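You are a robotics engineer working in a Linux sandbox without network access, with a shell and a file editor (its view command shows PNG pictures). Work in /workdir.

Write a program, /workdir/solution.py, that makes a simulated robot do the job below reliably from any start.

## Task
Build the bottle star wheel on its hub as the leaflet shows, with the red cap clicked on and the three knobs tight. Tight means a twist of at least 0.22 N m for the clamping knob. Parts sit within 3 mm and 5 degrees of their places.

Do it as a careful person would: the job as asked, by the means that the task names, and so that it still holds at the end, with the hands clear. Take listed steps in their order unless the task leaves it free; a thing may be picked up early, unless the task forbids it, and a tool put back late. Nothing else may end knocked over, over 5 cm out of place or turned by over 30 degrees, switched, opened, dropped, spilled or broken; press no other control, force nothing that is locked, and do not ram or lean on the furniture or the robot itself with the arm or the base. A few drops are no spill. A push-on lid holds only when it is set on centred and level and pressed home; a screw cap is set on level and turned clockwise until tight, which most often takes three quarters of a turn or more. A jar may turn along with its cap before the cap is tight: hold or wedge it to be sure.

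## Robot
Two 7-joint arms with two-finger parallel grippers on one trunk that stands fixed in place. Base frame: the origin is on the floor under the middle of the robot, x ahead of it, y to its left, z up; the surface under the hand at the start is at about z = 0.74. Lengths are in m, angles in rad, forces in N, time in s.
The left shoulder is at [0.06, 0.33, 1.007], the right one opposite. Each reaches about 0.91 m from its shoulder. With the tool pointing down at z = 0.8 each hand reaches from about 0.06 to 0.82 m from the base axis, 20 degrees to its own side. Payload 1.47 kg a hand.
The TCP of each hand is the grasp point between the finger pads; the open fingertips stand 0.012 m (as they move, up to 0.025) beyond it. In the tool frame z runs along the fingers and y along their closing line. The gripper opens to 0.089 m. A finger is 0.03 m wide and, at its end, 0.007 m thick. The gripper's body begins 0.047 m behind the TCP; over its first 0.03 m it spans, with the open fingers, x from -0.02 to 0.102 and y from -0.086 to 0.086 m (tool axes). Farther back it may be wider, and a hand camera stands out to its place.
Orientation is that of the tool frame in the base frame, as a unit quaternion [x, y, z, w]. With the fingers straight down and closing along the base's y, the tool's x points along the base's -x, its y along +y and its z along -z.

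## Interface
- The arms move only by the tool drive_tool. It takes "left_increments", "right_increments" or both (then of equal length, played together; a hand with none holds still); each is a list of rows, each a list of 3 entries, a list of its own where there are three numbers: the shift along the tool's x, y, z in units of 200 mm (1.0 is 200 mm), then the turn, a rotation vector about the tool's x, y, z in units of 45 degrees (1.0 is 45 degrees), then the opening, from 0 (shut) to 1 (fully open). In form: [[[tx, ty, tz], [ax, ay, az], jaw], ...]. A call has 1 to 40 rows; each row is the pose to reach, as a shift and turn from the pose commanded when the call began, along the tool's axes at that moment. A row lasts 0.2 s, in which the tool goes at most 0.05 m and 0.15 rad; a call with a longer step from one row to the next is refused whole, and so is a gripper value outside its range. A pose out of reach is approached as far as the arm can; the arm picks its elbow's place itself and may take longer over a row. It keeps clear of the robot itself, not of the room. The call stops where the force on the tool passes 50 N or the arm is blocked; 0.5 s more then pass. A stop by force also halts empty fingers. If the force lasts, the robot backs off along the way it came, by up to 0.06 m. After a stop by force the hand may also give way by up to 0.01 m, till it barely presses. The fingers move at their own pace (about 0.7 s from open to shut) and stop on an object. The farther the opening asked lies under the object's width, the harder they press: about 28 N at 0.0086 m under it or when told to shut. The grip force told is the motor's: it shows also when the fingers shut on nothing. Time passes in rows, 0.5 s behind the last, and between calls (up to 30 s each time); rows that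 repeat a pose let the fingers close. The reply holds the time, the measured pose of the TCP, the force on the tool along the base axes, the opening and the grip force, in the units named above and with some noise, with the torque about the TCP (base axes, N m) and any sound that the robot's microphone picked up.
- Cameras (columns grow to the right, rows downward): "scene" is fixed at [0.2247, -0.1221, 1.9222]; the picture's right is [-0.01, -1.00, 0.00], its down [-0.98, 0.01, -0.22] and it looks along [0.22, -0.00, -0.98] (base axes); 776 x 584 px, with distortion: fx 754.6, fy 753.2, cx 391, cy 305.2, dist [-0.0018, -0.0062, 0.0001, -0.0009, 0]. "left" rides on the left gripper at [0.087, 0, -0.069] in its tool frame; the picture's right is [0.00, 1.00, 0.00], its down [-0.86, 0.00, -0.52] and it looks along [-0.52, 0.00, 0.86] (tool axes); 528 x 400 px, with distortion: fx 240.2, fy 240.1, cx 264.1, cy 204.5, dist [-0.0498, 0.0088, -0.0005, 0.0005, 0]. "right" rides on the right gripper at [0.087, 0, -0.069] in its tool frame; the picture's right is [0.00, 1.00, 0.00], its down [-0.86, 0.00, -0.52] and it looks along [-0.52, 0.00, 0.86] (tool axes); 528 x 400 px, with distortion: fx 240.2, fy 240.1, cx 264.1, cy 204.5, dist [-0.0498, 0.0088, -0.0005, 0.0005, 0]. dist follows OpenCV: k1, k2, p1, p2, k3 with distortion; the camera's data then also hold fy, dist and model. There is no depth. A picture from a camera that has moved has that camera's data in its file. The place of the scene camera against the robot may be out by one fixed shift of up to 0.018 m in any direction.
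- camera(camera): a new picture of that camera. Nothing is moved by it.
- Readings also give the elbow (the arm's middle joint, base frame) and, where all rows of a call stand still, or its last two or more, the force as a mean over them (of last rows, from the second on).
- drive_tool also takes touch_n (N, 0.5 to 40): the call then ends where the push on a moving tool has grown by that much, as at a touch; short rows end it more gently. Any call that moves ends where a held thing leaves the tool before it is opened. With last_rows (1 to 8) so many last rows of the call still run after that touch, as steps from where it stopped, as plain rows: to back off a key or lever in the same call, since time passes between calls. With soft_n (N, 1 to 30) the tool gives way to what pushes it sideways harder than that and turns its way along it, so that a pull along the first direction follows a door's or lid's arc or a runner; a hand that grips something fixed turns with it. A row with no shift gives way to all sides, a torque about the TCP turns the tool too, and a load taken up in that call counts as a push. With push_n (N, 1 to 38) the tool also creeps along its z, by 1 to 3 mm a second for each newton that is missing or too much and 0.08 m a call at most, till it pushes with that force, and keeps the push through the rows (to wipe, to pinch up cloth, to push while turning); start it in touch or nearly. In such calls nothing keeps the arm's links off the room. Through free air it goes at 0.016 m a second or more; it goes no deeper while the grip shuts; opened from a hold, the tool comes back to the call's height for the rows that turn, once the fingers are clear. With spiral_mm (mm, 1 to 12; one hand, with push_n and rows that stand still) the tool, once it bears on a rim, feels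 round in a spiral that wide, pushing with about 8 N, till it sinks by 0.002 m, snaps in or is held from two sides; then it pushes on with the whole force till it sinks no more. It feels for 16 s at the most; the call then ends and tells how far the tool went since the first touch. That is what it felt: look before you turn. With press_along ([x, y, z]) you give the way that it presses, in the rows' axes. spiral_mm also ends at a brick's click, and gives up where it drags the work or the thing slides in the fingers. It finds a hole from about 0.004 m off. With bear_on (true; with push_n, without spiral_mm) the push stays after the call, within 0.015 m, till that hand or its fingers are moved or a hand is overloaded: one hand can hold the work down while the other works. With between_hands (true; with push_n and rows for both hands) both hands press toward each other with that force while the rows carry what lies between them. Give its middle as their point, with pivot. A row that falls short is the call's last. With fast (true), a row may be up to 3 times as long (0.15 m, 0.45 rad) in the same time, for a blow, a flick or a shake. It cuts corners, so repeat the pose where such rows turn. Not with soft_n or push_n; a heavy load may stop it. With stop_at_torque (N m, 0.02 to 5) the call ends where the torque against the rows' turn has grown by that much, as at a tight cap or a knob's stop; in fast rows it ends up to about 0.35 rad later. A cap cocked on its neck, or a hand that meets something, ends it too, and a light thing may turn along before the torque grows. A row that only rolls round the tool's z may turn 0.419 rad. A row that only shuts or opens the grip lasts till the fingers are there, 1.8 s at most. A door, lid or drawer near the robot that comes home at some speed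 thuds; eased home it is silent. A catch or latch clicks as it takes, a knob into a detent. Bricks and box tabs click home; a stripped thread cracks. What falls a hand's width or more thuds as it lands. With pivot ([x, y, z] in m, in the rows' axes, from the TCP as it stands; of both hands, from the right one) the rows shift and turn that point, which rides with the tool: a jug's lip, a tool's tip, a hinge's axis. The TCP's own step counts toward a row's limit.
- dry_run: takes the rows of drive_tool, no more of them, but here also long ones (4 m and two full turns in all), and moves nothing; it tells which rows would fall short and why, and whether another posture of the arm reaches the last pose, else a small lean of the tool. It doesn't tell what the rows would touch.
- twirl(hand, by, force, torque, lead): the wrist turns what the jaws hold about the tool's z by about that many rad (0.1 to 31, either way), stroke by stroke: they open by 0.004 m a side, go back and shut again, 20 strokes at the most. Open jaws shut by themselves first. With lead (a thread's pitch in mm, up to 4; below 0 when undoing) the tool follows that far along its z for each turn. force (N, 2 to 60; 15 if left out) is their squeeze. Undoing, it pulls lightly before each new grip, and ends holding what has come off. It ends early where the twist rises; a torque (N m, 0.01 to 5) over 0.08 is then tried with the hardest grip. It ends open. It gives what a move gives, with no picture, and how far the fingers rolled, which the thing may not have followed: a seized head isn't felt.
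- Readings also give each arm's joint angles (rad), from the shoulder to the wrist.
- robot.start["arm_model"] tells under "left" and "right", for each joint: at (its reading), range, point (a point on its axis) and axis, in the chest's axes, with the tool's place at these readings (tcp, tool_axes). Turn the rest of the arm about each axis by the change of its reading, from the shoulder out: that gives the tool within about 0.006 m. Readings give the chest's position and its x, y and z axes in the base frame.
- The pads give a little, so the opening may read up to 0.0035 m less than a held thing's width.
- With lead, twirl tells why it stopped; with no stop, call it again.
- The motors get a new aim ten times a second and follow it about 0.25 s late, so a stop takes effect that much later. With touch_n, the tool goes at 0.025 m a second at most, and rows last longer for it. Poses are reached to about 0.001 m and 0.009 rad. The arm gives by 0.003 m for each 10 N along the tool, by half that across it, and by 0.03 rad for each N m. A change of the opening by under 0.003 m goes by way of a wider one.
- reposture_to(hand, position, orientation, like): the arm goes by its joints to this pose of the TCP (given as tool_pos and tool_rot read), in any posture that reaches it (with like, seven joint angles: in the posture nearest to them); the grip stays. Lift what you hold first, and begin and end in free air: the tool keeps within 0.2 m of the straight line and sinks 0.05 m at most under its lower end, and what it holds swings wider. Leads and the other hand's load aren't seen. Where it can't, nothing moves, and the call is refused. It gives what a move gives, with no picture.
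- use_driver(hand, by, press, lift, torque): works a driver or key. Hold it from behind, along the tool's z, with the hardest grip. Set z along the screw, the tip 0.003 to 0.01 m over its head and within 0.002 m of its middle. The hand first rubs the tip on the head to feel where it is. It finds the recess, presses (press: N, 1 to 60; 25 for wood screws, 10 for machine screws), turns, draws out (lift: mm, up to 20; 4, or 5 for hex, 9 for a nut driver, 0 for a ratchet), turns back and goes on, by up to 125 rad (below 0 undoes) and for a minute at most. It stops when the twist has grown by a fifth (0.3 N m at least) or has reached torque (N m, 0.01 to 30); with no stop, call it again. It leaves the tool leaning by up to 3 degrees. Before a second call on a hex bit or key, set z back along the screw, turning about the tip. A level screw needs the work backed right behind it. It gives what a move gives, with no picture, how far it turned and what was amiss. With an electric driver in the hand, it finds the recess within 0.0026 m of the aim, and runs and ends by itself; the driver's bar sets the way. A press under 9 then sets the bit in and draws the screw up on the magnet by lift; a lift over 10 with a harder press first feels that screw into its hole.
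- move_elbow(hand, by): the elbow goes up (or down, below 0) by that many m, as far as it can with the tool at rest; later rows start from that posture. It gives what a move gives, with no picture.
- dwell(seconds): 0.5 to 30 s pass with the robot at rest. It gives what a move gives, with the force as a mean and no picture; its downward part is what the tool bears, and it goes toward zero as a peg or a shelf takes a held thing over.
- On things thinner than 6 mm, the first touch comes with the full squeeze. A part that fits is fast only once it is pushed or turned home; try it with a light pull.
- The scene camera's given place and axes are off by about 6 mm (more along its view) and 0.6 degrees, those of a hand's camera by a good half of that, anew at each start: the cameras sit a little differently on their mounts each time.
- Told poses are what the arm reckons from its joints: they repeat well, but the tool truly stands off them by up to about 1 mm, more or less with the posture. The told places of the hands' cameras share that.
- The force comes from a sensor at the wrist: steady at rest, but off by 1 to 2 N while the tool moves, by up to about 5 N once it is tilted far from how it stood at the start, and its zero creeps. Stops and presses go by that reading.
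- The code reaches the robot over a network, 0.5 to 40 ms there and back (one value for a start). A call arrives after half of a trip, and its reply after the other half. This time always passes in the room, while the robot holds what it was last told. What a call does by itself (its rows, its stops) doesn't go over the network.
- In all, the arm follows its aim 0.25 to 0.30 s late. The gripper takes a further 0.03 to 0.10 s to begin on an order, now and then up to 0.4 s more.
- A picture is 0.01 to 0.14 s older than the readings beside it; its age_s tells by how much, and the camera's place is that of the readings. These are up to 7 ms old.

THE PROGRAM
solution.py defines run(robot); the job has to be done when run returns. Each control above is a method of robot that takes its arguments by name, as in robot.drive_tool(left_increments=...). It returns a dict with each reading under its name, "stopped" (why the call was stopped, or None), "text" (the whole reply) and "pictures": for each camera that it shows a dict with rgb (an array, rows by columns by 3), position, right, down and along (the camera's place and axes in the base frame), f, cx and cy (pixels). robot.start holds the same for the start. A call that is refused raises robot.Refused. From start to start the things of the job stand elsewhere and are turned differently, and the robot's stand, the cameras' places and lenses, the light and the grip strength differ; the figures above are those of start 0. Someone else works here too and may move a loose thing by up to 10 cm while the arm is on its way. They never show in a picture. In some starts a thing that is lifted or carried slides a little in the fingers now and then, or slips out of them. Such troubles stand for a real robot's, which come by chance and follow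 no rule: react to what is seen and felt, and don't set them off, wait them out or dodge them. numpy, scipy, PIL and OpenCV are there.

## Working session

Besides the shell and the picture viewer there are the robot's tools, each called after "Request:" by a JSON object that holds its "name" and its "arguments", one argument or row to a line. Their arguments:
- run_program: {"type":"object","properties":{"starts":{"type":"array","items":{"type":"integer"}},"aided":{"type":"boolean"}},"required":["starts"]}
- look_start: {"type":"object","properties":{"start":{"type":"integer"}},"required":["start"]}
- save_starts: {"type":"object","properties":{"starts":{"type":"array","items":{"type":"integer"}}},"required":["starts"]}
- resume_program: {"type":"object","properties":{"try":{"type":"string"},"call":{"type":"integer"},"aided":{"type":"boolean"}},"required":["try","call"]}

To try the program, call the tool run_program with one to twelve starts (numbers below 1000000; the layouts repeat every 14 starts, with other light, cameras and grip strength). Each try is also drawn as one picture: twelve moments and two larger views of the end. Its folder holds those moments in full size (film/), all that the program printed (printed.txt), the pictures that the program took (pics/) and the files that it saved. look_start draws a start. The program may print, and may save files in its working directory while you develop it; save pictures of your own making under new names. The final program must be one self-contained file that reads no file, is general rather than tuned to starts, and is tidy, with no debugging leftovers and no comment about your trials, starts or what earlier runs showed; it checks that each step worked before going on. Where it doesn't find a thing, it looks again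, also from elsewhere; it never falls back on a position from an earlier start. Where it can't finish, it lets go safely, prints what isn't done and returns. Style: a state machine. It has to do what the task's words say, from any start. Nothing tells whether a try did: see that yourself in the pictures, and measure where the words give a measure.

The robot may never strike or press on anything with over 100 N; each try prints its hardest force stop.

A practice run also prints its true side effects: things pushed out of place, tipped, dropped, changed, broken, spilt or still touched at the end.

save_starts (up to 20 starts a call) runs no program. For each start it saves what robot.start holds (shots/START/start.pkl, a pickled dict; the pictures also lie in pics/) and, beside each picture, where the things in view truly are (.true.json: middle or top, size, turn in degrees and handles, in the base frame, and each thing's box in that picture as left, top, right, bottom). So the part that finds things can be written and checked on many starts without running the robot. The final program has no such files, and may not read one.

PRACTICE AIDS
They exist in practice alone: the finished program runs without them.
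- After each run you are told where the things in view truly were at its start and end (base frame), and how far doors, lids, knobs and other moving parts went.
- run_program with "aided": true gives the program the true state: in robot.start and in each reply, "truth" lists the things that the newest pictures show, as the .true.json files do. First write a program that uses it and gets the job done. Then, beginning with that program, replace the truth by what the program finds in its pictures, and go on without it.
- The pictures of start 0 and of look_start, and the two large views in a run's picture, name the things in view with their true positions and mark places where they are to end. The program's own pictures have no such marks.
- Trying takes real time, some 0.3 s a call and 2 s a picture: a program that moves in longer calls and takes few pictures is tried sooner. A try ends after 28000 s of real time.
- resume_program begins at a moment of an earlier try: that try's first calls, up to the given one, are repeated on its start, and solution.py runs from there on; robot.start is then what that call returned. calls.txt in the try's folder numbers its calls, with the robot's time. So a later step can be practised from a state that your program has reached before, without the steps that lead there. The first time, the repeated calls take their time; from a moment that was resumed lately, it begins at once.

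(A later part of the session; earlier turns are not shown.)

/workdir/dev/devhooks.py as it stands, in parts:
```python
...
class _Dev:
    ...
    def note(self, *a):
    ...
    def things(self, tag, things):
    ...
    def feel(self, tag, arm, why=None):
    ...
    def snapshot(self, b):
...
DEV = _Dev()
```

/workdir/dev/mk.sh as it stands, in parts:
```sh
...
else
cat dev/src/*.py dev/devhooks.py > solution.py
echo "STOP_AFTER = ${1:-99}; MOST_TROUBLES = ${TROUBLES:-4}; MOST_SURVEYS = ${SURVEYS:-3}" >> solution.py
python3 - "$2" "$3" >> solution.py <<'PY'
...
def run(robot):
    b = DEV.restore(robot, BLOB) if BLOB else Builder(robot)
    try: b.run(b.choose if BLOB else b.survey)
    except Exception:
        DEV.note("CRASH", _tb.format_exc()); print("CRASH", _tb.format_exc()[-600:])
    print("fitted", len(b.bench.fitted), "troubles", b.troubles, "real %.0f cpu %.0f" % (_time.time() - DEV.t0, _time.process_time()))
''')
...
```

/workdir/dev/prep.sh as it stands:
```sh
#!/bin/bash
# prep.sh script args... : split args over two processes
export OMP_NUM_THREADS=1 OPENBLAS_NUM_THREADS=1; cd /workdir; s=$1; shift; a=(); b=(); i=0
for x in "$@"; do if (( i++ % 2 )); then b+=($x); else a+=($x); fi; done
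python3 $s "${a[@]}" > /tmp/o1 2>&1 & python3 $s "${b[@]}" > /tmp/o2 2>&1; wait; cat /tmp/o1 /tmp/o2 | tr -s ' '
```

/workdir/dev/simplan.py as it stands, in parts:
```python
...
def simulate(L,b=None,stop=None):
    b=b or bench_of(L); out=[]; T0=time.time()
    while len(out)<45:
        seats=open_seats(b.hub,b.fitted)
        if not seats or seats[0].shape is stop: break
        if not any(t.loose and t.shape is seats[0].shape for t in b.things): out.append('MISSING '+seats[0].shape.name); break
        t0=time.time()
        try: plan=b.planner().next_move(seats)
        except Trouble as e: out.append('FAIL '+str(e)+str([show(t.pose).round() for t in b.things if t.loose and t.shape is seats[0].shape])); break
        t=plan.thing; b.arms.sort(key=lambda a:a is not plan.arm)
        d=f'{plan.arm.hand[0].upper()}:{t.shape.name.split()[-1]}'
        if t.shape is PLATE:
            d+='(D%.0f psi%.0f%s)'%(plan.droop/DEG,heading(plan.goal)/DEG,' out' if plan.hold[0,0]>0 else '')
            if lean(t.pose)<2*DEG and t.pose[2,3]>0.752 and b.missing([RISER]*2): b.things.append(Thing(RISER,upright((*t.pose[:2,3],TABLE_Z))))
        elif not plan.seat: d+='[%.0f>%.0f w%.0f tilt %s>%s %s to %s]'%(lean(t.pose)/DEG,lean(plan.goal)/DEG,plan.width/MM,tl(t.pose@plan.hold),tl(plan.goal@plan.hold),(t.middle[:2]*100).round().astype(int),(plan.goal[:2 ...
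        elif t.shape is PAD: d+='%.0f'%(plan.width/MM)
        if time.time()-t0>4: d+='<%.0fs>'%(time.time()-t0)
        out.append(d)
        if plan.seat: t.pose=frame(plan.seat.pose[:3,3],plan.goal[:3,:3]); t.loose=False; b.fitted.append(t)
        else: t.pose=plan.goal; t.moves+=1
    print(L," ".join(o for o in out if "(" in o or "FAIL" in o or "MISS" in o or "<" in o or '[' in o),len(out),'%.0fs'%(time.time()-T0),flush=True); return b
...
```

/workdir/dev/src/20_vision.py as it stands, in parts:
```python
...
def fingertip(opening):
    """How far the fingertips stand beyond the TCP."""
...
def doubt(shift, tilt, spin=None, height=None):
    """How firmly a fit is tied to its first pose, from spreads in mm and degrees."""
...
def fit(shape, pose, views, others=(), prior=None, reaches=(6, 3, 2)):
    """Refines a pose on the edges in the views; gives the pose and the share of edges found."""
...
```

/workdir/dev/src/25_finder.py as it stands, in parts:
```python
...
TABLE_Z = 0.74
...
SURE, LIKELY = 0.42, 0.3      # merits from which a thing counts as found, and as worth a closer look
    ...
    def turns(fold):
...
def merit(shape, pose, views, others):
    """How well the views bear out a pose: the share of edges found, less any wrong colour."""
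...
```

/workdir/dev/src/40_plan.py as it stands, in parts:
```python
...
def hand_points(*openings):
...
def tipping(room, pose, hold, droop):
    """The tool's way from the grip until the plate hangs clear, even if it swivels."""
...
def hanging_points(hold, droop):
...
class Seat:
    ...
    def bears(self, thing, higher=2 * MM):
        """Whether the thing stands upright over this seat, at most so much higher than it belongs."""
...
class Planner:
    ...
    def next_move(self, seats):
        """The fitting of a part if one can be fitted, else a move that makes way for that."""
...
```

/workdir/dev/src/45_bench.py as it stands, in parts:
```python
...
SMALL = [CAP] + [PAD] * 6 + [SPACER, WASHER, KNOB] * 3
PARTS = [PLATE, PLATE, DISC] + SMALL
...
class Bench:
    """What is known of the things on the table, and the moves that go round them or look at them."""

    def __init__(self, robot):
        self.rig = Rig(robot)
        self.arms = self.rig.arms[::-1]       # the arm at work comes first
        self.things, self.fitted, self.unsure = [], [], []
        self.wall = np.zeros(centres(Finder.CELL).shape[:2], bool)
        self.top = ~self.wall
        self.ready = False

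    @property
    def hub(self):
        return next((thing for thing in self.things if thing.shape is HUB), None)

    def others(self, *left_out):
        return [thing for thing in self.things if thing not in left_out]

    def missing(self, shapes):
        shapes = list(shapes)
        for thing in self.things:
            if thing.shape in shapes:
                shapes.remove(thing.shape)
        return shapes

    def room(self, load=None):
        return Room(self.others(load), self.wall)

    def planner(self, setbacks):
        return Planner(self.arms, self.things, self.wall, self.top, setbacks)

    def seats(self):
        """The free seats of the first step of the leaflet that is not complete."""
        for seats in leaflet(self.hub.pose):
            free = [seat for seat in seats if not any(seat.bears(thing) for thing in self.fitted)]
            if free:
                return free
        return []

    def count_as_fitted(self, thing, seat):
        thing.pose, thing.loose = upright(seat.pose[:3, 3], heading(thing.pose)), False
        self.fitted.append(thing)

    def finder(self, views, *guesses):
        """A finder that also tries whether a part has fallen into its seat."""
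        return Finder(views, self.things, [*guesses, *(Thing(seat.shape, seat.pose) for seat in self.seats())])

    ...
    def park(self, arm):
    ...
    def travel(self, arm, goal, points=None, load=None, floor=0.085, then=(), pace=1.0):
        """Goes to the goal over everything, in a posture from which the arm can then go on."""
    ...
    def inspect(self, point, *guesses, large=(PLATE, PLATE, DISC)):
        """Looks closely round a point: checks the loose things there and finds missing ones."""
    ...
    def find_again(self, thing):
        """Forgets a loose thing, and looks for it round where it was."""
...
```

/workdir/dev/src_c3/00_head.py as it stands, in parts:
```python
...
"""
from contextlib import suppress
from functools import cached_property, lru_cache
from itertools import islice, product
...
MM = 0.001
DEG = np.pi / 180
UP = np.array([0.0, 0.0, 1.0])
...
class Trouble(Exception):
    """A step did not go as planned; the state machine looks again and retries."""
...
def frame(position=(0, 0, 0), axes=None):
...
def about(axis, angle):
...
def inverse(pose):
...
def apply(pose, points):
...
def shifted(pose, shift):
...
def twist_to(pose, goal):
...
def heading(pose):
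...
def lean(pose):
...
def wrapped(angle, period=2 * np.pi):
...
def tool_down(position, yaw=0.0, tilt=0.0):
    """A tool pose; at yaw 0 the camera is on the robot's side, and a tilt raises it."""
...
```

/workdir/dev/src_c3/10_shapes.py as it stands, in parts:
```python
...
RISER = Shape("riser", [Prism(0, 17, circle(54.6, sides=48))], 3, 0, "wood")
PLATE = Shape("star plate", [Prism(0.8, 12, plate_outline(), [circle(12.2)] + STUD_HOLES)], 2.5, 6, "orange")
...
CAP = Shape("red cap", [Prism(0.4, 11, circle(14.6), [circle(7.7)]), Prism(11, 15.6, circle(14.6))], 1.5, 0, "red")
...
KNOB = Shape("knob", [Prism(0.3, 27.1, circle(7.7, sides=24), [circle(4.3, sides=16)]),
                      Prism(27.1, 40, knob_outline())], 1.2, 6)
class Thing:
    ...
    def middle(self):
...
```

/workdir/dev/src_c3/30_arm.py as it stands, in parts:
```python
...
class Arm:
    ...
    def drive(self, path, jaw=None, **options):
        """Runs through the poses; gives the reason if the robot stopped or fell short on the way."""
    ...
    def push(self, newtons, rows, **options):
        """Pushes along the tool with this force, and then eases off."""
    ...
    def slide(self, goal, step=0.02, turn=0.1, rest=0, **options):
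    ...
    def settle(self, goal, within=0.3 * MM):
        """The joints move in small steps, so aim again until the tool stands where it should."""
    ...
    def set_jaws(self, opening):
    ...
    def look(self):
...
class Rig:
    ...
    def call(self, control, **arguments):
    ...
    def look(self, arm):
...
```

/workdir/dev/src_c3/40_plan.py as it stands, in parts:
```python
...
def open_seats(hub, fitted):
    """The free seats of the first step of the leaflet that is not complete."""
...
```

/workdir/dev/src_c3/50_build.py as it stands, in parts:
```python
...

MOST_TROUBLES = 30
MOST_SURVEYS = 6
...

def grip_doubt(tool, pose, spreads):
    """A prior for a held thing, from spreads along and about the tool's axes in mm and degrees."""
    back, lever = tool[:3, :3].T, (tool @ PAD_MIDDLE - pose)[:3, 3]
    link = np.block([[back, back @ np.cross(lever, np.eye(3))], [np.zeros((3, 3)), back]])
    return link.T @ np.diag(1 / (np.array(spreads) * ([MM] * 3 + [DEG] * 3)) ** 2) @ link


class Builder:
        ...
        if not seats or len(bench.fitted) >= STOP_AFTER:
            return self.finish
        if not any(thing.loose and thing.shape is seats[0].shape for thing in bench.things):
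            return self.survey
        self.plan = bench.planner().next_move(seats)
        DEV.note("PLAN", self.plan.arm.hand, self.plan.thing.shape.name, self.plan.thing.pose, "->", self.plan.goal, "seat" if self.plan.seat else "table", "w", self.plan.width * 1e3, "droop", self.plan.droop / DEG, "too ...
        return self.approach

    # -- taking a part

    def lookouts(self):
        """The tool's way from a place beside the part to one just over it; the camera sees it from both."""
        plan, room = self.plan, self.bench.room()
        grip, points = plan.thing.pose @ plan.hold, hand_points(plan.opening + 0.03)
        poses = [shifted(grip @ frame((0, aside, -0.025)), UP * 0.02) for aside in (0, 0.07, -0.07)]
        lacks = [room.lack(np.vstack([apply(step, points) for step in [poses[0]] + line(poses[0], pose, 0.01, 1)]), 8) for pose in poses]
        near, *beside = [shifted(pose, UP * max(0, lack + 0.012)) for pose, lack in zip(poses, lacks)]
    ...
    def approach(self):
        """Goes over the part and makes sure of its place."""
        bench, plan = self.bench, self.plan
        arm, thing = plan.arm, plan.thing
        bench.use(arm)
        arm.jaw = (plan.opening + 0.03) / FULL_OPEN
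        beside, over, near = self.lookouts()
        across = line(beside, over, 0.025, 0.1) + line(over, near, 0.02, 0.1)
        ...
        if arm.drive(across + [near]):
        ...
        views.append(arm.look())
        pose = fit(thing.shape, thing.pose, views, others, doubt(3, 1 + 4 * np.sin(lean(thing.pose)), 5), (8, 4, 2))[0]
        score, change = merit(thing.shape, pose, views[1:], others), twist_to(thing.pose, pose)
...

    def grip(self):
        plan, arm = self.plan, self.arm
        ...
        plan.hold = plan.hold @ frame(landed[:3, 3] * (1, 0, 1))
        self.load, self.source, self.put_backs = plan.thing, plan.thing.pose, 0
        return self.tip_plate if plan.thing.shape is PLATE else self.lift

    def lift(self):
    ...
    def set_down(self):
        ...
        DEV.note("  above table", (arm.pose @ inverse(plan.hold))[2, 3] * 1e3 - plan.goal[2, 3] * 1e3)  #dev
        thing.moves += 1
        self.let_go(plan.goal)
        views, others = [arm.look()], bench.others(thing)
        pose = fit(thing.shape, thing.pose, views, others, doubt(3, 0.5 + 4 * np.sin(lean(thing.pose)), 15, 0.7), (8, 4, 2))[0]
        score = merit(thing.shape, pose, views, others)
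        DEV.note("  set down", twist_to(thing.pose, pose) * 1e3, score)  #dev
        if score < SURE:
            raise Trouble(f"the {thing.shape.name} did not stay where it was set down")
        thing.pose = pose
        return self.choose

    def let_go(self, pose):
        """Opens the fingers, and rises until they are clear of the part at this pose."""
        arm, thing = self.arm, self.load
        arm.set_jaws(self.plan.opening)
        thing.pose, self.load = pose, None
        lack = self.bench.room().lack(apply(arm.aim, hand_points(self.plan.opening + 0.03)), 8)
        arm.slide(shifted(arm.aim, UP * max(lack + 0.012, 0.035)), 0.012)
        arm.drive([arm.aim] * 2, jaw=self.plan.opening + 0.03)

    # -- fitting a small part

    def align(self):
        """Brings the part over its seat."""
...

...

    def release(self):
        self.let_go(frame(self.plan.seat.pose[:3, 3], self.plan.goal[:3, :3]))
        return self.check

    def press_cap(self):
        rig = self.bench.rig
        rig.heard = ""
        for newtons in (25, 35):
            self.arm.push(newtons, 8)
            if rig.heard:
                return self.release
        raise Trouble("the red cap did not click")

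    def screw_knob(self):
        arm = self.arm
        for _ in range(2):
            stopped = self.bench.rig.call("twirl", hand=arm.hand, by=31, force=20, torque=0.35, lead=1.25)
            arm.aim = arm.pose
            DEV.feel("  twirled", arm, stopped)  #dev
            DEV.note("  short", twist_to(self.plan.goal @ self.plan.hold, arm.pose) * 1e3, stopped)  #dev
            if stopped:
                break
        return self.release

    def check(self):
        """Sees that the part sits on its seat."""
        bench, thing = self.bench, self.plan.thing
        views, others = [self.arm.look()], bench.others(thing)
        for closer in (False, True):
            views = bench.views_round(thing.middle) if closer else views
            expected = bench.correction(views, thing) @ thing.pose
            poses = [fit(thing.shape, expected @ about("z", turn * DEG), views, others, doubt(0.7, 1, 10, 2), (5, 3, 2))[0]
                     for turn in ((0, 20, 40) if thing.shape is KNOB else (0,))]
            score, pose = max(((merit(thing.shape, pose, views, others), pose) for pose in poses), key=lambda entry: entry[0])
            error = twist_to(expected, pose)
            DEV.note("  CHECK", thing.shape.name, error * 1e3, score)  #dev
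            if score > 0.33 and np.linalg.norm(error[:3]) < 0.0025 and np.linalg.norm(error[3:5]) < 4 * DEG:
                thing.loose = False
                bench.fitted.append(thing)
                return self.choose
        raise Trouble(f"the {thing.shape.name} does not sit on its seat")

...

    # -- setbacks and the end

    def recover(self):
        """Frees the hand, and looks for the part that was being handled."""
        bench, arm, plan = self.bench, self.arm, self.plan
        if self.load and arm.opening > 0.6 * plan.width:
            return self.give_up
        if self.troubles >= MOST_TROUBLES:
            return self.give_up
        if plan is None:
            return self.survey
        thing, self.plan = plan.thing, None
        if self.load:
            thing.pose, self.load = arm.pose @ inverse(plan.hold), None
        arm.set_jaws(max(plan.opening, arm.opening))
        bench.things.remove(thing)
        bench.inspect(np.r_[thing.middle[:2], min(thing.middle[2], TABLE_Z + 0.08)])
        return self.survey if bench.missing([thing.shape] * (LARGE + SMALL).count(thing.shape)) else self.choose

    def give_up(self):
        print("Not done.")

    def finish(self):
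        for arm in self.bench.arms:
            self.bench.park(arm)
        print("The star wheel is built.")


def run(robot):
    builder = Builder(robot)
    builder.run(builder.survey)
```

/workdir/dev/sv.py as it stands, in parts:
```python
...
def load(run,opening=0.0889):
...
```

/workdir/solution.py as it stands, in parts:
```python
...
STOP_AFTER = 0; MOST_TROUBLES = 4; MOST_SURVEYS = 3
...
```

```bash
cd /workdir; python3 - <<'E'
def sub(path, old, new):
    s=open(path).read()
    assert s.count(old)==1, (path, s.count(old), old[:60])
    open(path,'w').write(s.replace(old,new))
def between(path,a,b,new):
    s=open(path).read(); i=s.index(a); j=s.index(b,i) if b else len(s)
    open(path,'w').write(s[:i]+new+s[j:])
B='dev/src/45_bench.py'; U='dev/src/50_build.py'
between(B,'    def count_as_fitted(self, thing, seat):','    def finder(self','''    def count_as_fitted(self, thing, seat):
        turn = heading(thing.pose) - heading(seat.pose)
        thing.pose = seat.pose @ about("z", turn - wrapped(turn, 2 * np.pi / len(seat.turns())))
        thing.loose = False
        self.fitted.append(thing)

''')
between(U,'MOST_TROUBLES = 30','def grip_doubt','''MOST_SETBACKS = 10     # since a part was last fitted
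MOST_MOVES = 30        # likewise
MOST_SURVEYS = 10
PAD_MIDDLE = frame((0, 0, 0.018))     # where the fingers squeeze a part, along the tool's axes
KNOB_TORQUE = 0.35     # N m, safely over the 0.22 that count as tight
KNOB_PITCH = 1.5       # mm


''')
between(U,'    def __init__(self, robot):','    # -- taking a part','''    def __init__(self, robot):
        self.bench = Bench(robot)
        self.plan = self.load = self.source = None     # the move in hand, the part held, and where it lay
        self.surveys = self.setbacks = self.moves = 0

    @property
    def arm(self):
        return self.bench.arms[0]

    def run(self, state):
        while state:
            try:
                DEV.note("==", state.__name__)  #dev
                state = state()
            except Exception as trouble:
                DEV.note("TROUBLE", trouble, "" if isinstance(trouble, Trouble) else _tb.format_exc())  #dev
                print(f"Setback: {trouble}.")
                self.setbacks += 1
                state = self.recover

    # -- finding and choosing

    def survey(self):
        if self.surveys == MOST_SURVEYS:
            return self.finish
        self.surveys += 1
        self.bench.survey(self.surveys - 1)
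        return self.examine

    def examine(self):
        """A close look at each part that is doubtful or not upright, and wherever a missing one may be."""
        bench = self.bench
        for thing in [thing for thing in bench.things if thing.loose and thing.shape in SMALL]:
            if thing in bench.things and (thing.merit < SURE or lean(thing.pose) > 12 * DEG):
                DEV.note("examine", thing.shape.name, thing.pose, thing.merit)  #dev
                bench.find_again(thing)
        for spot in bench.unsure[:6]:
            if bench.missing(SMALL):
                DEV.note("examine spot", spot, [s.name for s in bench.missing(SMALL)])  #dev
                bench.inspect(np.r_[spot, TABLE_Z])
        DEV.things("KNOWN", bench.things)  #dev
        return self.survey if bench.missing(PARTS) and self.surveys == 1 else self.choose

    def choose(self):
        bench, self.plan = self.bench, None
        DEV.snapshot(self)  #dev
        seats, self.moves = bench.seats(), self.moves + 1
        if not seats or self.moves > MOST_MOVES or len(bench.fitted) >= STOP_AFTER:
            return self.finish
        parts = [thing for thing in bench.things if thing.loose and thing.shape is seats[0].shape]
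        if not parts:
            return self.survey
        for thing, seat in product(parts, seats):
            if seat.bears(thing) and thing.merit > SURE and thing.shape not in (CAP, KNOB):
                return self.fitted(thing, seat)
        self.plan = bench.planner(self.setbacks).next_move(seats)
        DEV.note("PLAN", self.plan.arm.hand, self.plan.thing.shape.name, self.plan.thing.pose, "->", self.plan.goal, "seat" if self.plan.seat else "table", "w", self.plan.width * 1e3, "droop", self.plan.droop / DEG, "tool", self.plan.thing.pose @ self.plan.hold, "tilt", np.degrees(np.arcsin((self.plan.thing.pose @ self.plan.hold)[2, 0])))  #dev
        return self.approach

    def fitted(self, thing, seat):
        self.bench.count_as_fitted(thing, seat)
        self.plan, self.setbacks, self.moves = None, 0, 0
        return self.uncover if thing.shape is PLATE and self.source is not None else self.choose

    def uncover(self):
        """A star plate may have hidden the riser that it lay on."""
        if self.bench.missing([RISER, RISER]):
            self.bench.inspect(self.source[:3, 3], large=[RISER, RISER])
        return self.choose

''')
between(U,'        pose = fit(thing.shape, thing.pose, views, others, doubt(3, 1 + 4','    def grip(self):','''        pose = fit(thing.shape, thing.pose, views, others, doubt(3, 0.7, 5), (8, 4, 2))[0]
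        score, change = merit(thing.shape, pose, views[1:], others), twist_to(thing.pose, pose)
        DEV.note("  seen", change * 1e3, score)  #dev
        if score < 0.33:
            raise Trouble(f"the {thing.shape.name} is not where it was")
        thing.pose = pose
        lack = bench.room(thing).lack(apply(pose @ plan.hold, hand_points(plan.opening)), 0)
        return self.grip if np.linalg.norm(change[:3]) < 0.005 and lack < 2 * MM else self.choose

''')
sub(U,'''        self.load, self.source, self.put_backs = plan.thing, plan.thing.pose, 0
        return self.tip_plate if plan.thing.shape is PLATE else self.lift
''','''        self.load, self.source, self.bench.rig.heard = plan.thing, plan.thing.pose, ""
        if plan.thing.shape in (CAP, KNOB) and plan.seat and plan.seat.bears(plan.thing, plan.seat.entry):
            return self.press_cap if plan.thing.shape is CAP else self.screw_knob
        return self.tip_plate if plan.thing.shape is PLATE else self.lift
''')
between(U,'''        thing.moves += 1
''','    # -- fitting a small part','''        thing.moves += 1
        thing.pose = plan.goal
        if lean(thing.pose) > 12 * DEG:
            return self.look_again
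        self.let_go()
        views, others = [arm.look()], bench.others(thing)
        pose = fit(thing.shape, thing.pose, views, others, doubt(3, 0.5, 15, 0.7), (8, 4, 2))[0]
        score = merit(thing.shape, pose, views, others)
        DEV.note("  set down", twist_to(thing.pose, pose) * 1e3, score)  #dev
        if score < SURE:
            return self.look_again
        thing.pose = pose
        return self.choose

    def let_go(self):
        """Opens the fingers, and rises until they are clear of everything."""
        arm, self.load = self.arm, None
        arm.set_jaws(max(self.plan.opening, arm.opening))
        lack = self.bench.room().lack(apply(arm.aim, hand_points(self.plan.opening + 0.03)), 8)
        arm.slide(shifted(arm.aim, UP * max(lack + 0.012, 0.035)), 0.012)
        arm.drive([arm.aim] * 2, jaw=self.plan.opening + 0.03)

''')
between(U,'    def release(self):','    def check(self):','''    def release(self):
        self.plan.thing.pose = frame(self.plan.seat.pose[:3, 3], self.plan.goal[:3, :3])
        self.let_go()
        return self.check

    def press_cap(self):
        """Presses the cap until it clicks; if no click is heard, a light pull tells whether it is fast."""
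        arm = self.arm
        for newtons in (25, 35):
            arm.push(newtons, 8)
            if any(sound in self.bench.rig.heard for sound in ("snap", "click")):
                return self.release
        if arm.slide(shifted(arm.aim, UP * 0.005), 0.001, touch_n=5):
            return self.release
        raise Trouble("the red cap did not click on")

    def screw_knob(self):
        """Turns the knob till it is tight and down on its seat; if it binds higher up, backs it off."""
        plan, arm, seat = self.plan, self.arm, self.plan.seat.pose[:3, 3]
        plan.thing.pose, self.load, by = shifted(plan.goal, UP * 0.005), None, 10.4
        for _ in range(12):
            stopped = self.bench.rig.call("twirl", hand=arm.hand, by=by, force=20, torque=KNOB_TORQUE, lead=np.copysign(KNOB_PITCH, by))
            DEV.feel("  twirled", arm, stopped)  #dev
            arm.aim, by = arm.pose, 10.4
            arm.drive([arm.aim] * 2, jaw=plan.width + 0.018)
            top = tool_down(seat + UP * KNOB.height, heading(arm.pose) + np.pi)
            if "rose to the torque" in (stopped or ""):
                if self.feel_down_to(top) < 0.003:
                    self.let_go()
                    return self.fitted(plan.thing, plan.seat)
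                by = -2 * np.pi
            arm.settle(shifted(top, UP * (fingertip(plan.width) - 0.0055)), 0.6 * MM)
        raise Trouble("the knob does not come tight on its seat")

    def feel_down_to(self, top):
        """How much higher than this pose the shut fingertips meet something."""
        arm, opening, touch = self.arm, self.arm.opening, shifted(top, UP * fingertip(0))
        arm.slide(shifted(touch, UP * 0.016), 0.008, rest=1)
        arm.set_jaws(0)
        stopped = arm.slide(shifted(touch, -UP * 0.004), 0.0015, touch_n=4)
        height = arm.pose[2, 3] - touch[2, 3]
        DEV.feel("  felt top %.1f" % (height * 1e3), arm, stopped)  #dev
        arm.slide(shifted(touch, UP * 0.016), 0.008, rest=1)
        arm.set_jaws(opening)
        return height

''')
sub(U,'''            poses = [fit(thing.shape, expected @ about("z", turn * DEG), views, others, doubt(0.7, 1, 10, 2), (5, 3, 2))[0]
                     for turn in ((0, 20, 40) if thing.shape is KNOB else (0,))]
            score, pose = max(((merit(thing.shape, pose, views, others), pose) for pose in poses), key=lambda entry: entry[0])
            error = twist_to(expected, pose)
''','''            pose = fit(thing.shape, expected, views, others, doubt(0.7, 1, 10, 2), (5, 3, 2))[0]
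            score, error = merit(thing.shape, pose, views, others), twist_to(expected, pose)
''')
sub(U,'''                thing.loose = False
                bench.fitted.append(thing)
                return self.choose
''','''                return self.fitted(thing, self.plan.seat)
''')
between(U,'    # -- setbacks and the end','def run(robot):','''    # -- setbacks and the end

    def recover(self):
        """Frees the hand, and goes on with a new look at the part that was being handled."""
        if self.load:
            with suppress(Trouble):
                self.arm.set_jaws(0)
            if self.arm.opening > 0.002:
                return self.put_back
            self.load.pose, self.load = self.arm.pose @ inverse(self.plan.hold), None
        if self.setbacks > MOST_SETBACKS:
            return self.finish
        return self.look_again if self.plan else self.survey

    def put_back(self):
        """Returns the part to where it lay; a second time, or a plate on the studs, it lowers it in place."""
        bench, plan, arm, thing = self.bench, self.plan, self.arm, self.load
        source, self.source = self.source, None
        thing.pose = arm.pose @ inverse(plan.hold)
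        if source is not None and thing.shape is not PLATE:
            plan.goal, plan.seat = source, None
            return self.set_down
        if source is not None and not plan.seat.bears(thing, plan.seat.entry + 0.01):
            way = tipping(bench.room(thing), source, plan.hold, plan.droop)[::-1] + [source @ plan.hold]
            bench.travel(arm, way[0], hanging_points(plan.hold, plan.droop), thing, 0, way, 0.6)
            arm.drive(way + way[-1:], touch_n=12)
        else:
            self.load = None
            arm.slide(shifted(arm.aim, UP * (TABLE_Z - arm.aim[2, 3])), 0.005, touch_n=5)
        thing.pose = arm.pose @ inverse(plan.hold)
        return self.look_again

    def look_again(self):
        """Looks for the part round where it was last, and then over the whole table."""
        thing, fell = self.plan.thing, self.plan.thing.middle[2] > TABLE_Z + 0.06
        self.let_go()
        self.plan = None
        self.bench.find_again(thing)
        lost = self.bench.missing([thing.shape] * PARTS.count(thing.shape))
        return self.survey if lost or fell and thing.shape is PLATE else self.choose

    def finish(self):
        """Takes the hands out of the way, and tells how things stand."""
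        bench = self.bench
        with suppress(Trouble):
            if self.plan:
                self.let_go()
        for arm in bench.arms:
            with suppress(Trouble):
                bench.park(arm)
        left = Counter(shape.name for shape in PARTS) - Counter(thing.shape.name for thing in bench.fitted)
        print("Not fitted: " + ", ".join(f"{count} x {name}" for name, count in left.items()) if left else "The star wheel is built.")


''')
sub('dev/src/00_head.py','from contextlib import suppress\n','from collections import Counter\nfrom contextlib import suppress\n')
sub('dev/mk.sh','MOST_TROUBLES = ${TROUBLES:-4}','MOST_SETBACKS = ${TROUBLES:-4}')
sub('dev/mk.sh','"troubles", b.troubles, ','')
s=open('dev/simplan.py').read().replace('open_seats(b.hub,b.fitted)','b.seats()').replace('b.planner()','b.planner(0)').replace("t.pose=frame(plan.seat.pose[:3,3],plan.goal[:3,:3]); t.loose=False; b.fitted.append(t)","t.pose=plan.goal; b.count_as_fitted(t,plan.seat)")
open('dev/simplan.py','w').write(s)
E
dev/mk.sh; time dev/prep.sh dev/simplan.py 0 1 2 3 4 5 6 7 8 9 10 11 12 13
```

```text
built 2239
0 R:spacer[0>0 w20 tilt 0>-0 [ 41 -12] to [46 0]] R:plate(D55 psi-60) R:plate(D55 psi60) L:pad[63>0 w20 tilt -3>60 [34 13] to [44 2]] L:pad[0>0 w25 tilt 0>-0 [38 33] to [50 4]] R:knob[71>0 w33 tilt -25>45 [ 50 -32] to [ 46 -32]] R:knob[137>90 w16 tilt -2>45 [ 53 -36] to [ 43 -32]] R:knob[90>0 w33 tilt -30>60 [ 44 -34] to [ 46 -32]] 25 10s
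2 R:pad[0>0 w25 tilt 0>-0 [52 4] to [46 13]] R:knob[0>0 w30 tilt 0>-0 [41 -5] to [ 43 -21]] R:plate(D55 psi-60) L:plate(D55 psi60) L:pad[90>0 w20 tilt -30>60 [46 29] to [46 13]] 22 8s
4 R:knob[0>0 w33 tilt 0>-0 [43 -9] to [46 4]] R:spacer[0>0 w20 tilt 0>-0 [55 -3] to [ 68 -23]] R:plate(D55 psi-60) R:plate(D55 psi-60) L:pad[0>0 w20 tilt 0>-0 [54 29] to [46 11]] L:pad[0>0 w25 tilt 0>-0 [47 35] to [46 11]] 23 9s
6 R:knob[0>0 w33 tilt 0>-0 [ 46 -21] to [ 50 -36]] R:knob[0>0 w33 tilt 0>-0 [ 57 -33] to [ 68 -36]] R:plate(D55 psi60) R:spacer[90>90 w20 tilt -0>-0 [ 43 -30] to [46 -8]] R:spacer[90>0 w20 tilt 60>-30 [46 -7] to [46 -7]] R:plate(D55 psi60) L:pad[0>0 w20 tilt 0>-0 [59 23] to [53 -1]] L:pad[0>0 w20 tilt 0>-0 [58 28] to [53 -1]] L:pad[0>0 w25 tilt 0>-0 [47 30] to [53 -1]] 26 10s
8 R:knob[0>0 w33 tilt 0>-0 [62 4] to [50 11]] R:spacer[0>0 w20 tilt 0>-0 [56 6] to [ 68 -19]] R:plate(D0 psi180)<14s> R:plate(D55 psi60) L:pad[0>0 w25 tilt 0>-0 [35 50] to [46 17]] 22 21s
10 R:spacer[0>0 w20 tilt 0>-0 [54 6] to [ 66 -16]] R:cap[0>0 w30 tilt 0>-0 [ 43 -11] to [ 41 -18]] R:knob[180>90 w16 tilt -45>45 [ 49 -16] to [ 51 -23]] R:spacer[0>0 w20 tilt 0>-0 [ 52 -18] to [ 59 -21]] R:plate(D55 psi60) L:plate(D55 psi-60) R:knob[90>0 w33 tilt -30>60 [ 50 -25] to [ 52 -23]] R:knob[90>90 w33 tilt -0>-0 [43 13] to [46 12]] R:knob[90>0 w33 tilt 45>-45 [44 11] to [44 11]] R:knob[180>90 w16 tilt -45>45 [ 44 -24] to [ 44 -21]] R:knob[90>0 w33 tilt -30>60 [ 46 -21] to [ 46 -21]] 28 10s
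12 R:pad[0>0 w25 tilt 0>-0 [ 50 -13] to [ 53 -32]] R:plate(D0 psi180) R:spacer[90>90 w20 tilt 60>60 [48 -2] to [ 53 -50]] R:spacer[90>0 w20 tilt 60>-30 [ 53 -48] to [ 61 -32]] L:spacer[0>0 w20 tilt 0>-0 [66 27] to [61 2]] L:spacer[0>0 w20 tilt 0>-0 [66 33] to [61 2]] R:plate(D55 psi60) R:pad[0>0 w25 tilt 15>15 [76 -9] to [59 4]] L:pad[0>0 w25 tilt 0>-0 [73 27] to [59 4]] L:pad[0>0 w20 tilt 0>-0 [42 33] to [55 2]] 27 16s
1 L:spacer[0>0 w20 tilt 0>-0 [ 54 -14] to [48 -9]] R:knob[0>0 w33 tilt 0>-0 [ 65 -28] to [ 64 -39]] R:plate(D55 psi60) R:plate(D55 psi60) R:pad[90>0 w25 tilt 45>-45 [38 1] to [43 -9]] L:pad[0>0 w25 tilt 0>-0 [50 24] to [46 -7]] L:pad[0>0 w20 tilt 0>-0 [37 33] to [46 -7]] 24 9s
3 R:spacer[0>0 w20 tilt 30>30 [ 48 -22] to [ 52 -32]] R:knob[0>0 w30 tilt 0>-0 [ 61 -24] to [ 46 -37]] R:spacer[0>0 w20 tilt 0>-0 [49 -4] to [46 4]] R:pad[0>0 w25 tilt 0>-0 [43 -7] to [41 2]] R:plate(D55 psi-60) R:plate(D55 psi60) L:pad[0>0 w25 tilt 0>-0 [60 38] to [50 4]] L:pad[0>0 w25 tilt 0>-0 [38 43] to [50 4]] 25 11s
5 R:pad[0>0 w25 tilt 0>-0 [45 -2] to [ 50 -19]] L:plate(D55 psi60) R:plate(D55 psi-60) L:knob[180>90 w16 tilt -45>45 [73 7] to [45 13]] L:knob[90>0 w33 tilt 45>-45 [46 15] to [48 15]] 22 8s
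7 R:spacer[0>0 w20 tilt 0>-0 [44 -3] to [ 41 -18]] R:spacer[0>0 w20 tilt 0>-0 [47 7] to [46 11]] R:knob[90>90 w33 tilt -0>-0 [67 -9] to [ 67 -14]] L:plate(D55 psi60) R:plate(D55 psi60) L:pad[85>90 w25 tilt 5>-0 [37 20] to [46 13]] L:pad[90>0 w25 tilt -30>60 [43 11] to [43 11]] R:knob[90>0 w33 tilt -30>60 [ 68 -16] to [ 68 -16]] 25 9s
9 R:knob[0>0 w33 tilt 0>-0 [ 59 -10] to [ 68 -18]] R:knob[0>0 w30 tilt 0>-0 [42 -6] to [ 41 -18]] L:pad[0>0 w25 tilt 0>-0 [42 5] to [39 22]] R:plate(D55 psi60) L:plate(D55 psi-60) 22 8s
11 R:knob[0>0 w33 tilt 0>-0 [37 -9] to [37 4]] R:pad[0>0 w20 tilt 0>-0 [43 2] to [ 35 -25]] R:plate(D55 psi-60) L:plate(D55 psi60) L:pad[0>0 w25 tilt 15>15 [26 41] to [43 9]] 22 7s
13 R:spacer[0>0 w20 tilt 0>-0 [ 69 -22] to [ 48 -34]] R:spacer[0>0 w20 tilt 0>-0 [ 61 -32] to [ 61 -37]] R:plate(D55 psi-60) R:plate(D55 psi-60) R:pad[90>90 w25 tilt 0>-0 [32 14] to [51 -5]] R:pad[90>0 w25 tilt -30>60 [48 -3] to [48 -3]] L:pad[0>0 w25 tilt 0>-0 [39 33] to [53 -1]] L:pad[0>0 w25 tilt 0>-0 [52 36] to [53 -1]] 25 8s
real	1m24.626s
user	2m20.770s
sys	0m2.391s
```

```bash
cd /workdir; free -m; dev/mk.sh
```

```text
               total        used        free      shared  buff/cache   available
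Mem:            3984         224        3851          13          65        3760
Swap:              0           0           0
built 2239
```

Request:
{"name": "run_program", "arguments": {
  "starts": [42,45,47,49,50,52,54]
}}

```text
start 42: the program ran to its end; ended at 996 s after 576 calls; force stops 0; side effects: none; picture: runs/020_start42/film.png
truly, at the start (base frame, m): star plate middle [0.575, 0.12, 0.764], turned -82.0 degrees; star plate middle [0.563, -0.515, 0.759], turned 3.0 degrees; pocket pad middle [0.294, 0.261, 0.775], turned 25.0 degrees; pocket pad middle [0.412, 0.122, 0.775], turned 61.0 degrees; pocket pad middle [0.662, -0.117, 0.775], turned -179.0 degrees; pocket pad middle [0.379, 0.335, 0.775], turned -129.0 degrees; pocket pad middle [0.534, 0.349, 0.775], turned 40.0 degrees; pocket pad middle [0.338, 0.136, 0.764], turned -10.0 degrees; spacer middle [0.412, -0.121, 0.755], turned 177.0 degrees; brass washer middle [0.33, -0.067, 0.759], turned -90.0 degrees; spacer middle [0.433, -0.279, 0.755], turned 146.0 degrees; brass washer middle [0.33, -0.12, 0.759], turned -90.0 degrees; spacer middle [0.42, -0.042, 0.755], turned -51.0 degrees; brass washer middle [0.33, -0.173, 0.759], turned -90.0 degrees; clamp disc middle [0.408, -0.548, 0.75], turned -76.0 degrees; clamping knob middle [0.638, -0.048, 0.76], turned -178.0 degrees
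truly, at the end (base frame, m): star plate middle [0.53, -0.15, 0.781], turned -90.0 degrees; star plate middle [0.53, -0.149, 0.823], turned 30.0 degrees; pocket pad middle [0.469, -0.115, 0.81], turned 150.0 degrees; pocket pad middle [0.53, -0.079, 0.81], turned 91.0 degrees; pocket pad middle [0.59, -0.114, 0.81], turned 30.0 degrees; pocket pad middle [0.53, -0.219, 0.81], turned -89.0 degrees; pocket pad middle [0.47, -0.185, 0.81], turned -150.0 degrees; pocket pad middle [0.338, 0.136, 0.764], turned -10.0 degrees; clamp disc middle [0.408, -0.548, 0.75], turned -76.0 degrees; clamping knob middle [0.638, -0.048, 0.76], turned -178.0 degrees; clamping knob middle [0.505, -0.316, 0.753], turned -86.0 degrees; clamping knob middle [0.527, -0.364, 0.766], turned -156.0 degrees
Setback: there is no way to fit a pad.
Setback: there is no way to fit a pad.
Setback: there is no way to fit a pad.
Not fitted: 1 x clamp disc, 1 x red cap, 1 x pad, 3 x washer, 3 x knob
fitted 10 real 1137 cpu 179

start 45: the program ran to its end; ended at 1498 s after 680 calls; force stops 0; side effects: none; picture: runs/020_start45/film.png
truly, at the start (base frame, m): star plate middle [0.575, 0.12, 0.764], turned -82.0 degrees; star plate middle [0.503, -0.609, 0.75], turned 90.0 degrees; pocket pad middle [0.297, 0.277, 0.775], turned 116.0 degrees; pocket pad middle [0.378, 0.434, 0.775], turned -157.0 degrees; pocket pad middle [0.426, -0.071, 0.775], turned -72.0 degrees; pocket pad middle [0.598, 0.384, 0.775], turned -171.0 degrees; pocket pad middle [0.586, 0.281, 0.775], turned 94.0 degrees; pocket pad middle [0.435, -0.029, 0.775], turned 99.0 degrees; spacer middle [0.587, 0.325, 0.755], turned 10.0 degrees; brass washer middle [0.33, -0.067, 0.759], turned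 -90.0 degrees; spacer middle [0.484, -0.216, 0.765], turned 177.0 degrees; brass washer middle [0.33, -0.12, 0.759], turned -90.0 degrees; spacer middle [0.487, -0.038, 0.755], turned -102.0 degrees; brass washer middle [0.33, -0.173, 0.759], turned -90.0 degrees; clamp disc middle [0.402, -0.568, 0.75], turned -103.0 degrees; clamping knob middle [0.387, -0.377, 0.76], turned -103.0 degrees
truly, at the end (base frame, m): star plate middle [0.53, -0.15, 0.781], turned -90.0 degrees; star plate middle [0.53, -0.15, 0.823], turned 90.0 degrees; pocket pad middle [0.47, -0.115, 0.81], turned 150.0 degrees; pocket pad middle [0.591, -0.184, 0.81], turned -30.0 degrees; pocket pad middle [0.53, -0.08, 0.81], turned 90.0 degrees; pocket pad middle [0.531, -0.22, 0.81], turned -90.0 degrees; pocket pad middle [0.47, -0.184, 0.81], turned -150.0 degrees; pocket pad middle [0.591, -0.114, 0.81], turned 30.0 degrees; brass washer middle [0.509, -0.186, 0.836], turned -118.0 degrees; spacer middle [0.509, -0.113, 0.802], turned -174.0 degrees; brass washer middle [0.509, -0.114, 0.836], turned -60.0 degrees; brass washer middle [0.572, -0.15, 0.836], turned -83.0 degrees; clamp disc middle [0.53, -0.15, 0.839], turned -90.0 degrees; clamping knob middle [0.509, -0.186, 0.858], turned -158.0 degrees; clamping knob middle [0.509, -0.114, 0.858], turned -157.0 degrees; clamping knob middle [0.572, -0.15, 0.858], turned 149.0 degrees
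The star wheel is built.
fitted 19 real 1518 cpu 83

start 47: the program ran to its end; ended at 1472 s after 635 calls; force stops 0; side effects: none; picture: runs/020_start47/film.png
truly, at the start (base frame, m): star plate middle [0.625, 0.27, 0.764], turned -82.0 degrees; star plate middle [0.659, -0.353, 0.759], turned -92.0 degrees; pocket pad middle [0.438, 0.549, 0.775], turned -11.0 degrees; pocket pad middle [0.43, 0.245, 0.775], turned 135.0 degrees; pocket pad middle [0.447, -0.016, 0.775], turned -165.0 degrees; pocket pad middle [0.435, 0.192, 0.775], turned 8.0 degrees; pocket pad middle [0.576, 0.47, 0.775], turned -144.0 degrees; pocket pad middle [0.579, 0.417, 0.775], turned 58.0 degrees; spacer middle [0.437, 0.095, 0.755], turned -74.0 degrees; brass washer middle [0.38, 0.083, 0.759], turned -90.0 degrees; spacer middle [0.501, 0.431, 0.755], turned 166.0 degrees; brass washer middle [0.38, 0.03, 0.759], turned -90.0 degrees; spacer middle [0.483, 0.098, 0.755], turned 118.0 degrees; brass washer middle [0.38, -0.023, 0.759], turned -90.0 degrees; clamp disc middle [0.417, -0.393, 0.75], turned -18.0 degrees; clamping knob middle [0.335, -0.061, 0.76], turned -13.0 degrees
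truly, at the end (base frame, m): star plate middle [0.58, 0.0, 0.781], turned -90.0 degrees; star plate middle [0.58, 0.0, 0.823], turned -30.0 degrees; pocket pad middle [0.641, -0.035, 0.81], turned -29.0 degrees; pocket pad middle [0.52, 0.035, 0.81], turned 150.0 degrees; pocket pad middle [0.641, 0.036, 0.81], turned 30.0 degrees; pocket pad middle [0.58, 0.07, 0.81], turned 90.0 degrees; pocket pad middle [0.58, -0.07, 0.81], turned -90.0 degrees; pocket pad middle [0.52, -0.035, 0.81], turned -150.0 degrees; spacer middle [0.559, 0.037, 0.802], turned -80.0 degrees; brass washer middle [0.559, -0.037, 0.836], turned -83.0 degrees; brass washer middle [0.559, 0.036, 0.836], turned -98.0 degrees; brass washer middle [0.622, 0.0, 0.836], turned -93.0 degrees; clamp disc middle [0.58, 0.0, 0.839], turned -30.0 degrees; clamping knob middle [0.559, 0.036, 0.858], turned -36.0 degrees; clamping knob middle [0.559, -0.036, 0.858], turned -96.0 degrees; clamping knob middle [0.622, 0.0, 0.858], turned 87.0 degrees
The star wheel is built.
fitted 19 real 1508 cpu 94

start 49: the program ran to its end; ended at 1690 s after 947 calls; force stops 0; side effects: none; picture: runs/020_start49/film.png
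truly, at the start (base frame, m): star plate middle [0.575, 0.22, 0.764], turned -82.0 degrees; star plate middle [0.565, -0.415, 0.759], turned 67.0 degrees; pocket pad middle [0.537, 0.389, 0.775], turned -28.0 degrees; pocket pad middle [0.392, 0.13, 0.775], turned 118.0 degrees; pocket pad middle [0.285, 0.016, 0.775], turned 42.0 degrees; pocket pad middle [0.394, 0.187, 0.775], turned 146.0 degrees; pocket pad middle [0.375, 0.201, 0.755], turned -180.0 degrees; pocket pad middle [0.366, 0.456, 0.775], turned 115.0 degrees; spacer middle [0.287, 0.246, 0.755], turned -170.0 degrees; brass washer middle [0.33, 0.033, 0.759], turned -90.0 degrees; spacer middle [0.437, -0.029, 0.755], turned -56.0 degrees; brass washer middle [0.33, -0.02, 0.759], turned -90.0 degrees; spacer middle [0.471, 0.072, 0.755], turned 128.0 degrees; brass washer middle [0.33, -0.073, 0.759], turned -90.0 degrees; clamp disc middle [0.453, -0.407, 0.75], turned -68.0 degrees; clamping knob middle [0.667, -0.092, 0.756], turned -107.0 degrees
truly, at the end (base frame, m): star plate middle [0.53, -0.05, 0.823], turned 90.0 degrees; pocket pad middle [0.426, 0.111, 0.75], turned -142.0 degrees; brass washer middle [0.33, 0.033, 0.759], turned -90.0 degrees
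Setback: there is no way to fit a pad.
Setback: there is no way to fit a pad.
Setback: there is no way to fit a pad.
Not fitted: 1 x clamp disc, 1 x red cap, 1 x pad, 3 x washer, 3 x knob
fitted 10 real 1752 cpu 292

start 50: the program ran to its end; ended at 1397 s after 609 calls; force stops 0; side effects: none; picture: runs/020_start50/film.png
truly, at the start (base frame, m): star plate middle [0.625, 0.22, 0.764], turned -82.0 degrees; star plate middle [0.518, -0.33, 0.759], turned 3.0 degrees; pocket pad middle [0.454, 0.038, 0.775], turned 32.0 degrees; pocket pad middle [0.456, 0.482, 0.775], turned -112.0 degrees; pocket pad middle [0.512, 0.466, 0.775], turned -147.0 degrees; pocket pad middle [0.673, 0.42, 0.775], turned 118.0 degrees; pocket pad middle [0.344, 0.231, 0.775], turned -113.0 degrees; pocket pad middle [0.355, 0.497, 0.775], turned -173.0 degrees; spacer middle [0.444, -0.029, 0.755], turned 88.0 degrees; brass washer middle [0.38, 0.033, 0.759], turned -90.0 degrees; spacer middle [0.33, 0.311, 0.755], turned 9.0 degrees; brass washer middle [0.38, -0.02, 0.759], turned -90.0 degrees; spacer middle [0.558, 0.062, 0.755], turned 154.0 degrees; brass washer middle [0.38, -0.073, 0.759], turned -90.0 degrees; clamp disc middle [0.535, -0.451, 0.75], turned -73.0 degrees; clamping knob middle [0.619, 0.04, 0.76], turned -140.0 degrees
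truly, at the end (base frame, m): star plate middle [0.58, -0.05, 0.781], turned -90.0 degrees; star plate middle [0.58, -0.05, 0.823], turned -30.0 degrees; pocket pad middle [0.64, -0.014, 0.81], turned 31.0 degrees; pocket pad middle [0.58, -0.12, 0.81], turned -89.0 degrees; pocket pad middle [0.519, -0.085, 0.81], turned -150.0 degrees; pocket pad middle [0.519, -0.015, 0.81], turned 150.0 degrees; pocket pad middle [0.64, -0.084, 0.81], turned -28.0 degrees; brass washer middle [0.559, -0.086, 0.836], turned -94.0 degrees; brass washer middle [0.559, -0.013, 0.836], turned -86.0 degrees; brass washer middle [0.622, -0.05, 0.836], turned -125.0 degrees; clamp disc middle [0.58, -0.05, 0.839], turned -90.0 degrees; clamping knob middle [0.559, -0.013, 0.858], turned -153.0 degrees; clamping knob middle [0.559, -0.086, 0.858], turned -96.0 degrees; clamping knob middle [0.622, -0.05, 0.858], turned -149.0 degrees; shaft cap middle [0.58, -0.05, 0.858], turned 164.0 degrees
The star wheel is built.
fitted 19 real 1408 cpu 111

start 52: the program ran to its end; ended at 1967 s after 895 calls; force stops 0; side effects: none; picture: runs/020_start52/film.png
truly, at the start (base frame, m): star plate middle [0.581, 0.309, 0.76], turned 107.0 degrees; star plate middle [0.565, -0.403, 0.76], turned -16.0 degrees; pocket pad middle [0.395, 0.32, 0.779], turned -91.0 degrees; pocket pad middle [0.46, 0.484, 0.775], turned -134.0 degrees; pocket pad middle [0.54, 0.136, 0.775], turned 79.0 degrees; pocket pad middle [0.358, 0.487, 0.775], turned 178.0 degrees; pocket pad middle [0.406, 0.136, 0.775], turned 167.0 degrees; pocket pad middle [0.284, 0.488, 0.775], turned 3.0 degrees; spacer middle [0.48, 0.127, 0.755], turned 87.0 degrees; brass washer middle [0.33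, 0.033, 0.759], turned -90.0 degrees; spacer middle [0.54, 0.06, 0.755], turned -4.0 degrees; brass washer middle [0.33, -0.02, 0.759], turned -90.0 degrees; spacer middle [0.523, -0.181, 0.755], turned 108.0 degrees; brass washer middle [0.33, -0.073, 0.759], turned -90.0 degrees; clamp disc middle [0.44, -0.387, 0.75], turned -97.0 degrees; clamping knob middle [0.43, 0.13, 0.756], turned -168.0 degrees
truly, at the end (base frame, m): star plate middle [0.53, -0.05, 0.823], turned 90.0 degrees; star plate middle [0.53, -0.049, 0.781], turned -30.0 degrees; pocket pad middle [0.47, -0.015, 0.81], turned 150.0 degrees; pocket pad middle [0.47, -0.085, 0.81], turned -150.0 degrees; pocket pad middle [0.591, -0.014, 0.81], turned 30.0 degrees; pocket pad middle [0.531, -0.119, 0.81], turned -90.0 degrees; pocket pad middle [0.53, 0.02, 0.81], turned 91.0 degrees; pocket pad middle [0.591, -0.084, 0.81], turned -29.0 degrees; brass washer middle [0.509, -0.014, 0.836], turned -94.0 degrees; clamp disc middle [0.53, -0.05, 0.839], turned 150.0 degrees; clamping knob middle [0.509, -0.013, 0.858], turned -152.0 degrees; clamping knob middle [0.572, -0.05, 0.858], turned -149.0 degrees; clamping knob middle [0.509, -0.086, 0.858], turned 85.0 degrees
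Setback: the clamp disc does not go onto its seat.
Setback: the clamp disc does not go onto its seat.
The star wheel is built.
fitted 19 real 1896 cpu 149

start 54: the program ran to its end; ended at 1011 s after 601 calls; force stops 0; side effects: none; picture: runs/020_start54/film.png
truly, at the start (base frame, m): star plate middle [0.675, 0.12, 0.764], turned -82.0 degrees; star plate middle [0.68, -0.531, 0.757], turned 143.0 degrees; pocket pad middle [0.728, 0.272, 0.775], turned -11.0 degrees; pocket pad middle [0.512, -0.071, 0.775], turned 75.0 degrees; pocket pad middle [0.502, -0.131, 0.775], turned 149.0 degrees; pocket pad middle [0.424, 0.333, 0.775], turned -62.0 degrees; pocket pad middle [0.499, 0.002, 0.775], turned -160.0 degrees; pocket pad middle [0.758, -0.093, 0.775], turned 68.0 degrees; spacer middle [0.663, 0.276, 0.755], turned 90.0 degrees; brass washer middle [0.43, -0.067, 0.759], turned -90.0 degrees; spacer middle [0.477, -0.023, 0.749], turned -87.0 degrees; brass washer middle [0.43, -0.12, 0.759], turned -90.0 degrees; spacer middle [0.655, 0.33, 0.755], turned 45.0 degrees; brass washer middle [0.43, -0.173, 0.759], turned -90.0 degrees; clamp disc middle [0.49, -0.584, 0.75], turned 71.0 degrees; clamping knob middle [0.506, 0.096, 0.76], turned -96.0 degrees
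truly, at the end (base frame, m): star plate middle [0.63, -0.149, 0.781], turned -30.0 degrees; star plate middle [0.63, -0.15, 0.823], turned 150.0 degrees; pocket pad middle [0.69, -0.184, 0.81], turned -30.0 degrees; pocket pad middle [0.69, -0.114, 0.81], turned 30.0 degrees; pocket pad middle [0.63, -0.08, 0.81], turned 90.0 degrees; pocket pad middle [0.569, -0.184, 0.81], turned -150.0 degrees; pocket pad middle [0.569, -0.115, 0.81], turned 150.0 degrees; pocket pad middle [0.758, -0.093, 0.775], turned 68.0 degrees; brass washer middle [0.43, -0.067, 0.759], turned -90.0 degrees; brass washer middle [0.43, -0.12, 0.759], turned -90.0 degrees; brass washer middle [0.43, -0.173, 0.759], turned -90.0 degrees; clamp disc middle [0.49, -0.584, 0.75], turned 71.0 degrees; clamping knob middle [0.506, 0.096, 0.76], turned -96.0 degrees; clamping knob middle [0.404, -0.461, 0.76], turned -17.0 degrees; clamping knob middle [0.44, -0.255, 0.768], turned -175.0 degrees; shaft cap middle [0.515, -0.257, 0.748], turned -84.0 degrees
Setback: the right arm did not arrive: there is no way there.
Setback: the right arm did not arrive: there is no way there.
Setback: the right arm did not arrive: there is no way there.
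Setback: the right arm did not arrive: there is no way there.
Setback: the right arm did not arrive: there is no way there.
Setback: the right arm did not arrive: there is no way there.
Setback: the right arm did not arrive: there is no way there.
Setback: the right arm did not arrive: there is no way there.
Setback: the right arm did not arrive: there is no way there.
Setback: the right arm did not arrive: there is no way there.
Setback: the right arm did not arrive: there is no way there.
Not fitted: 1 x clamp disc, 1 x red cap, 1 x pad, 3 x washer, 3 x knob
fitted 10 real 1093 cpu 130
```

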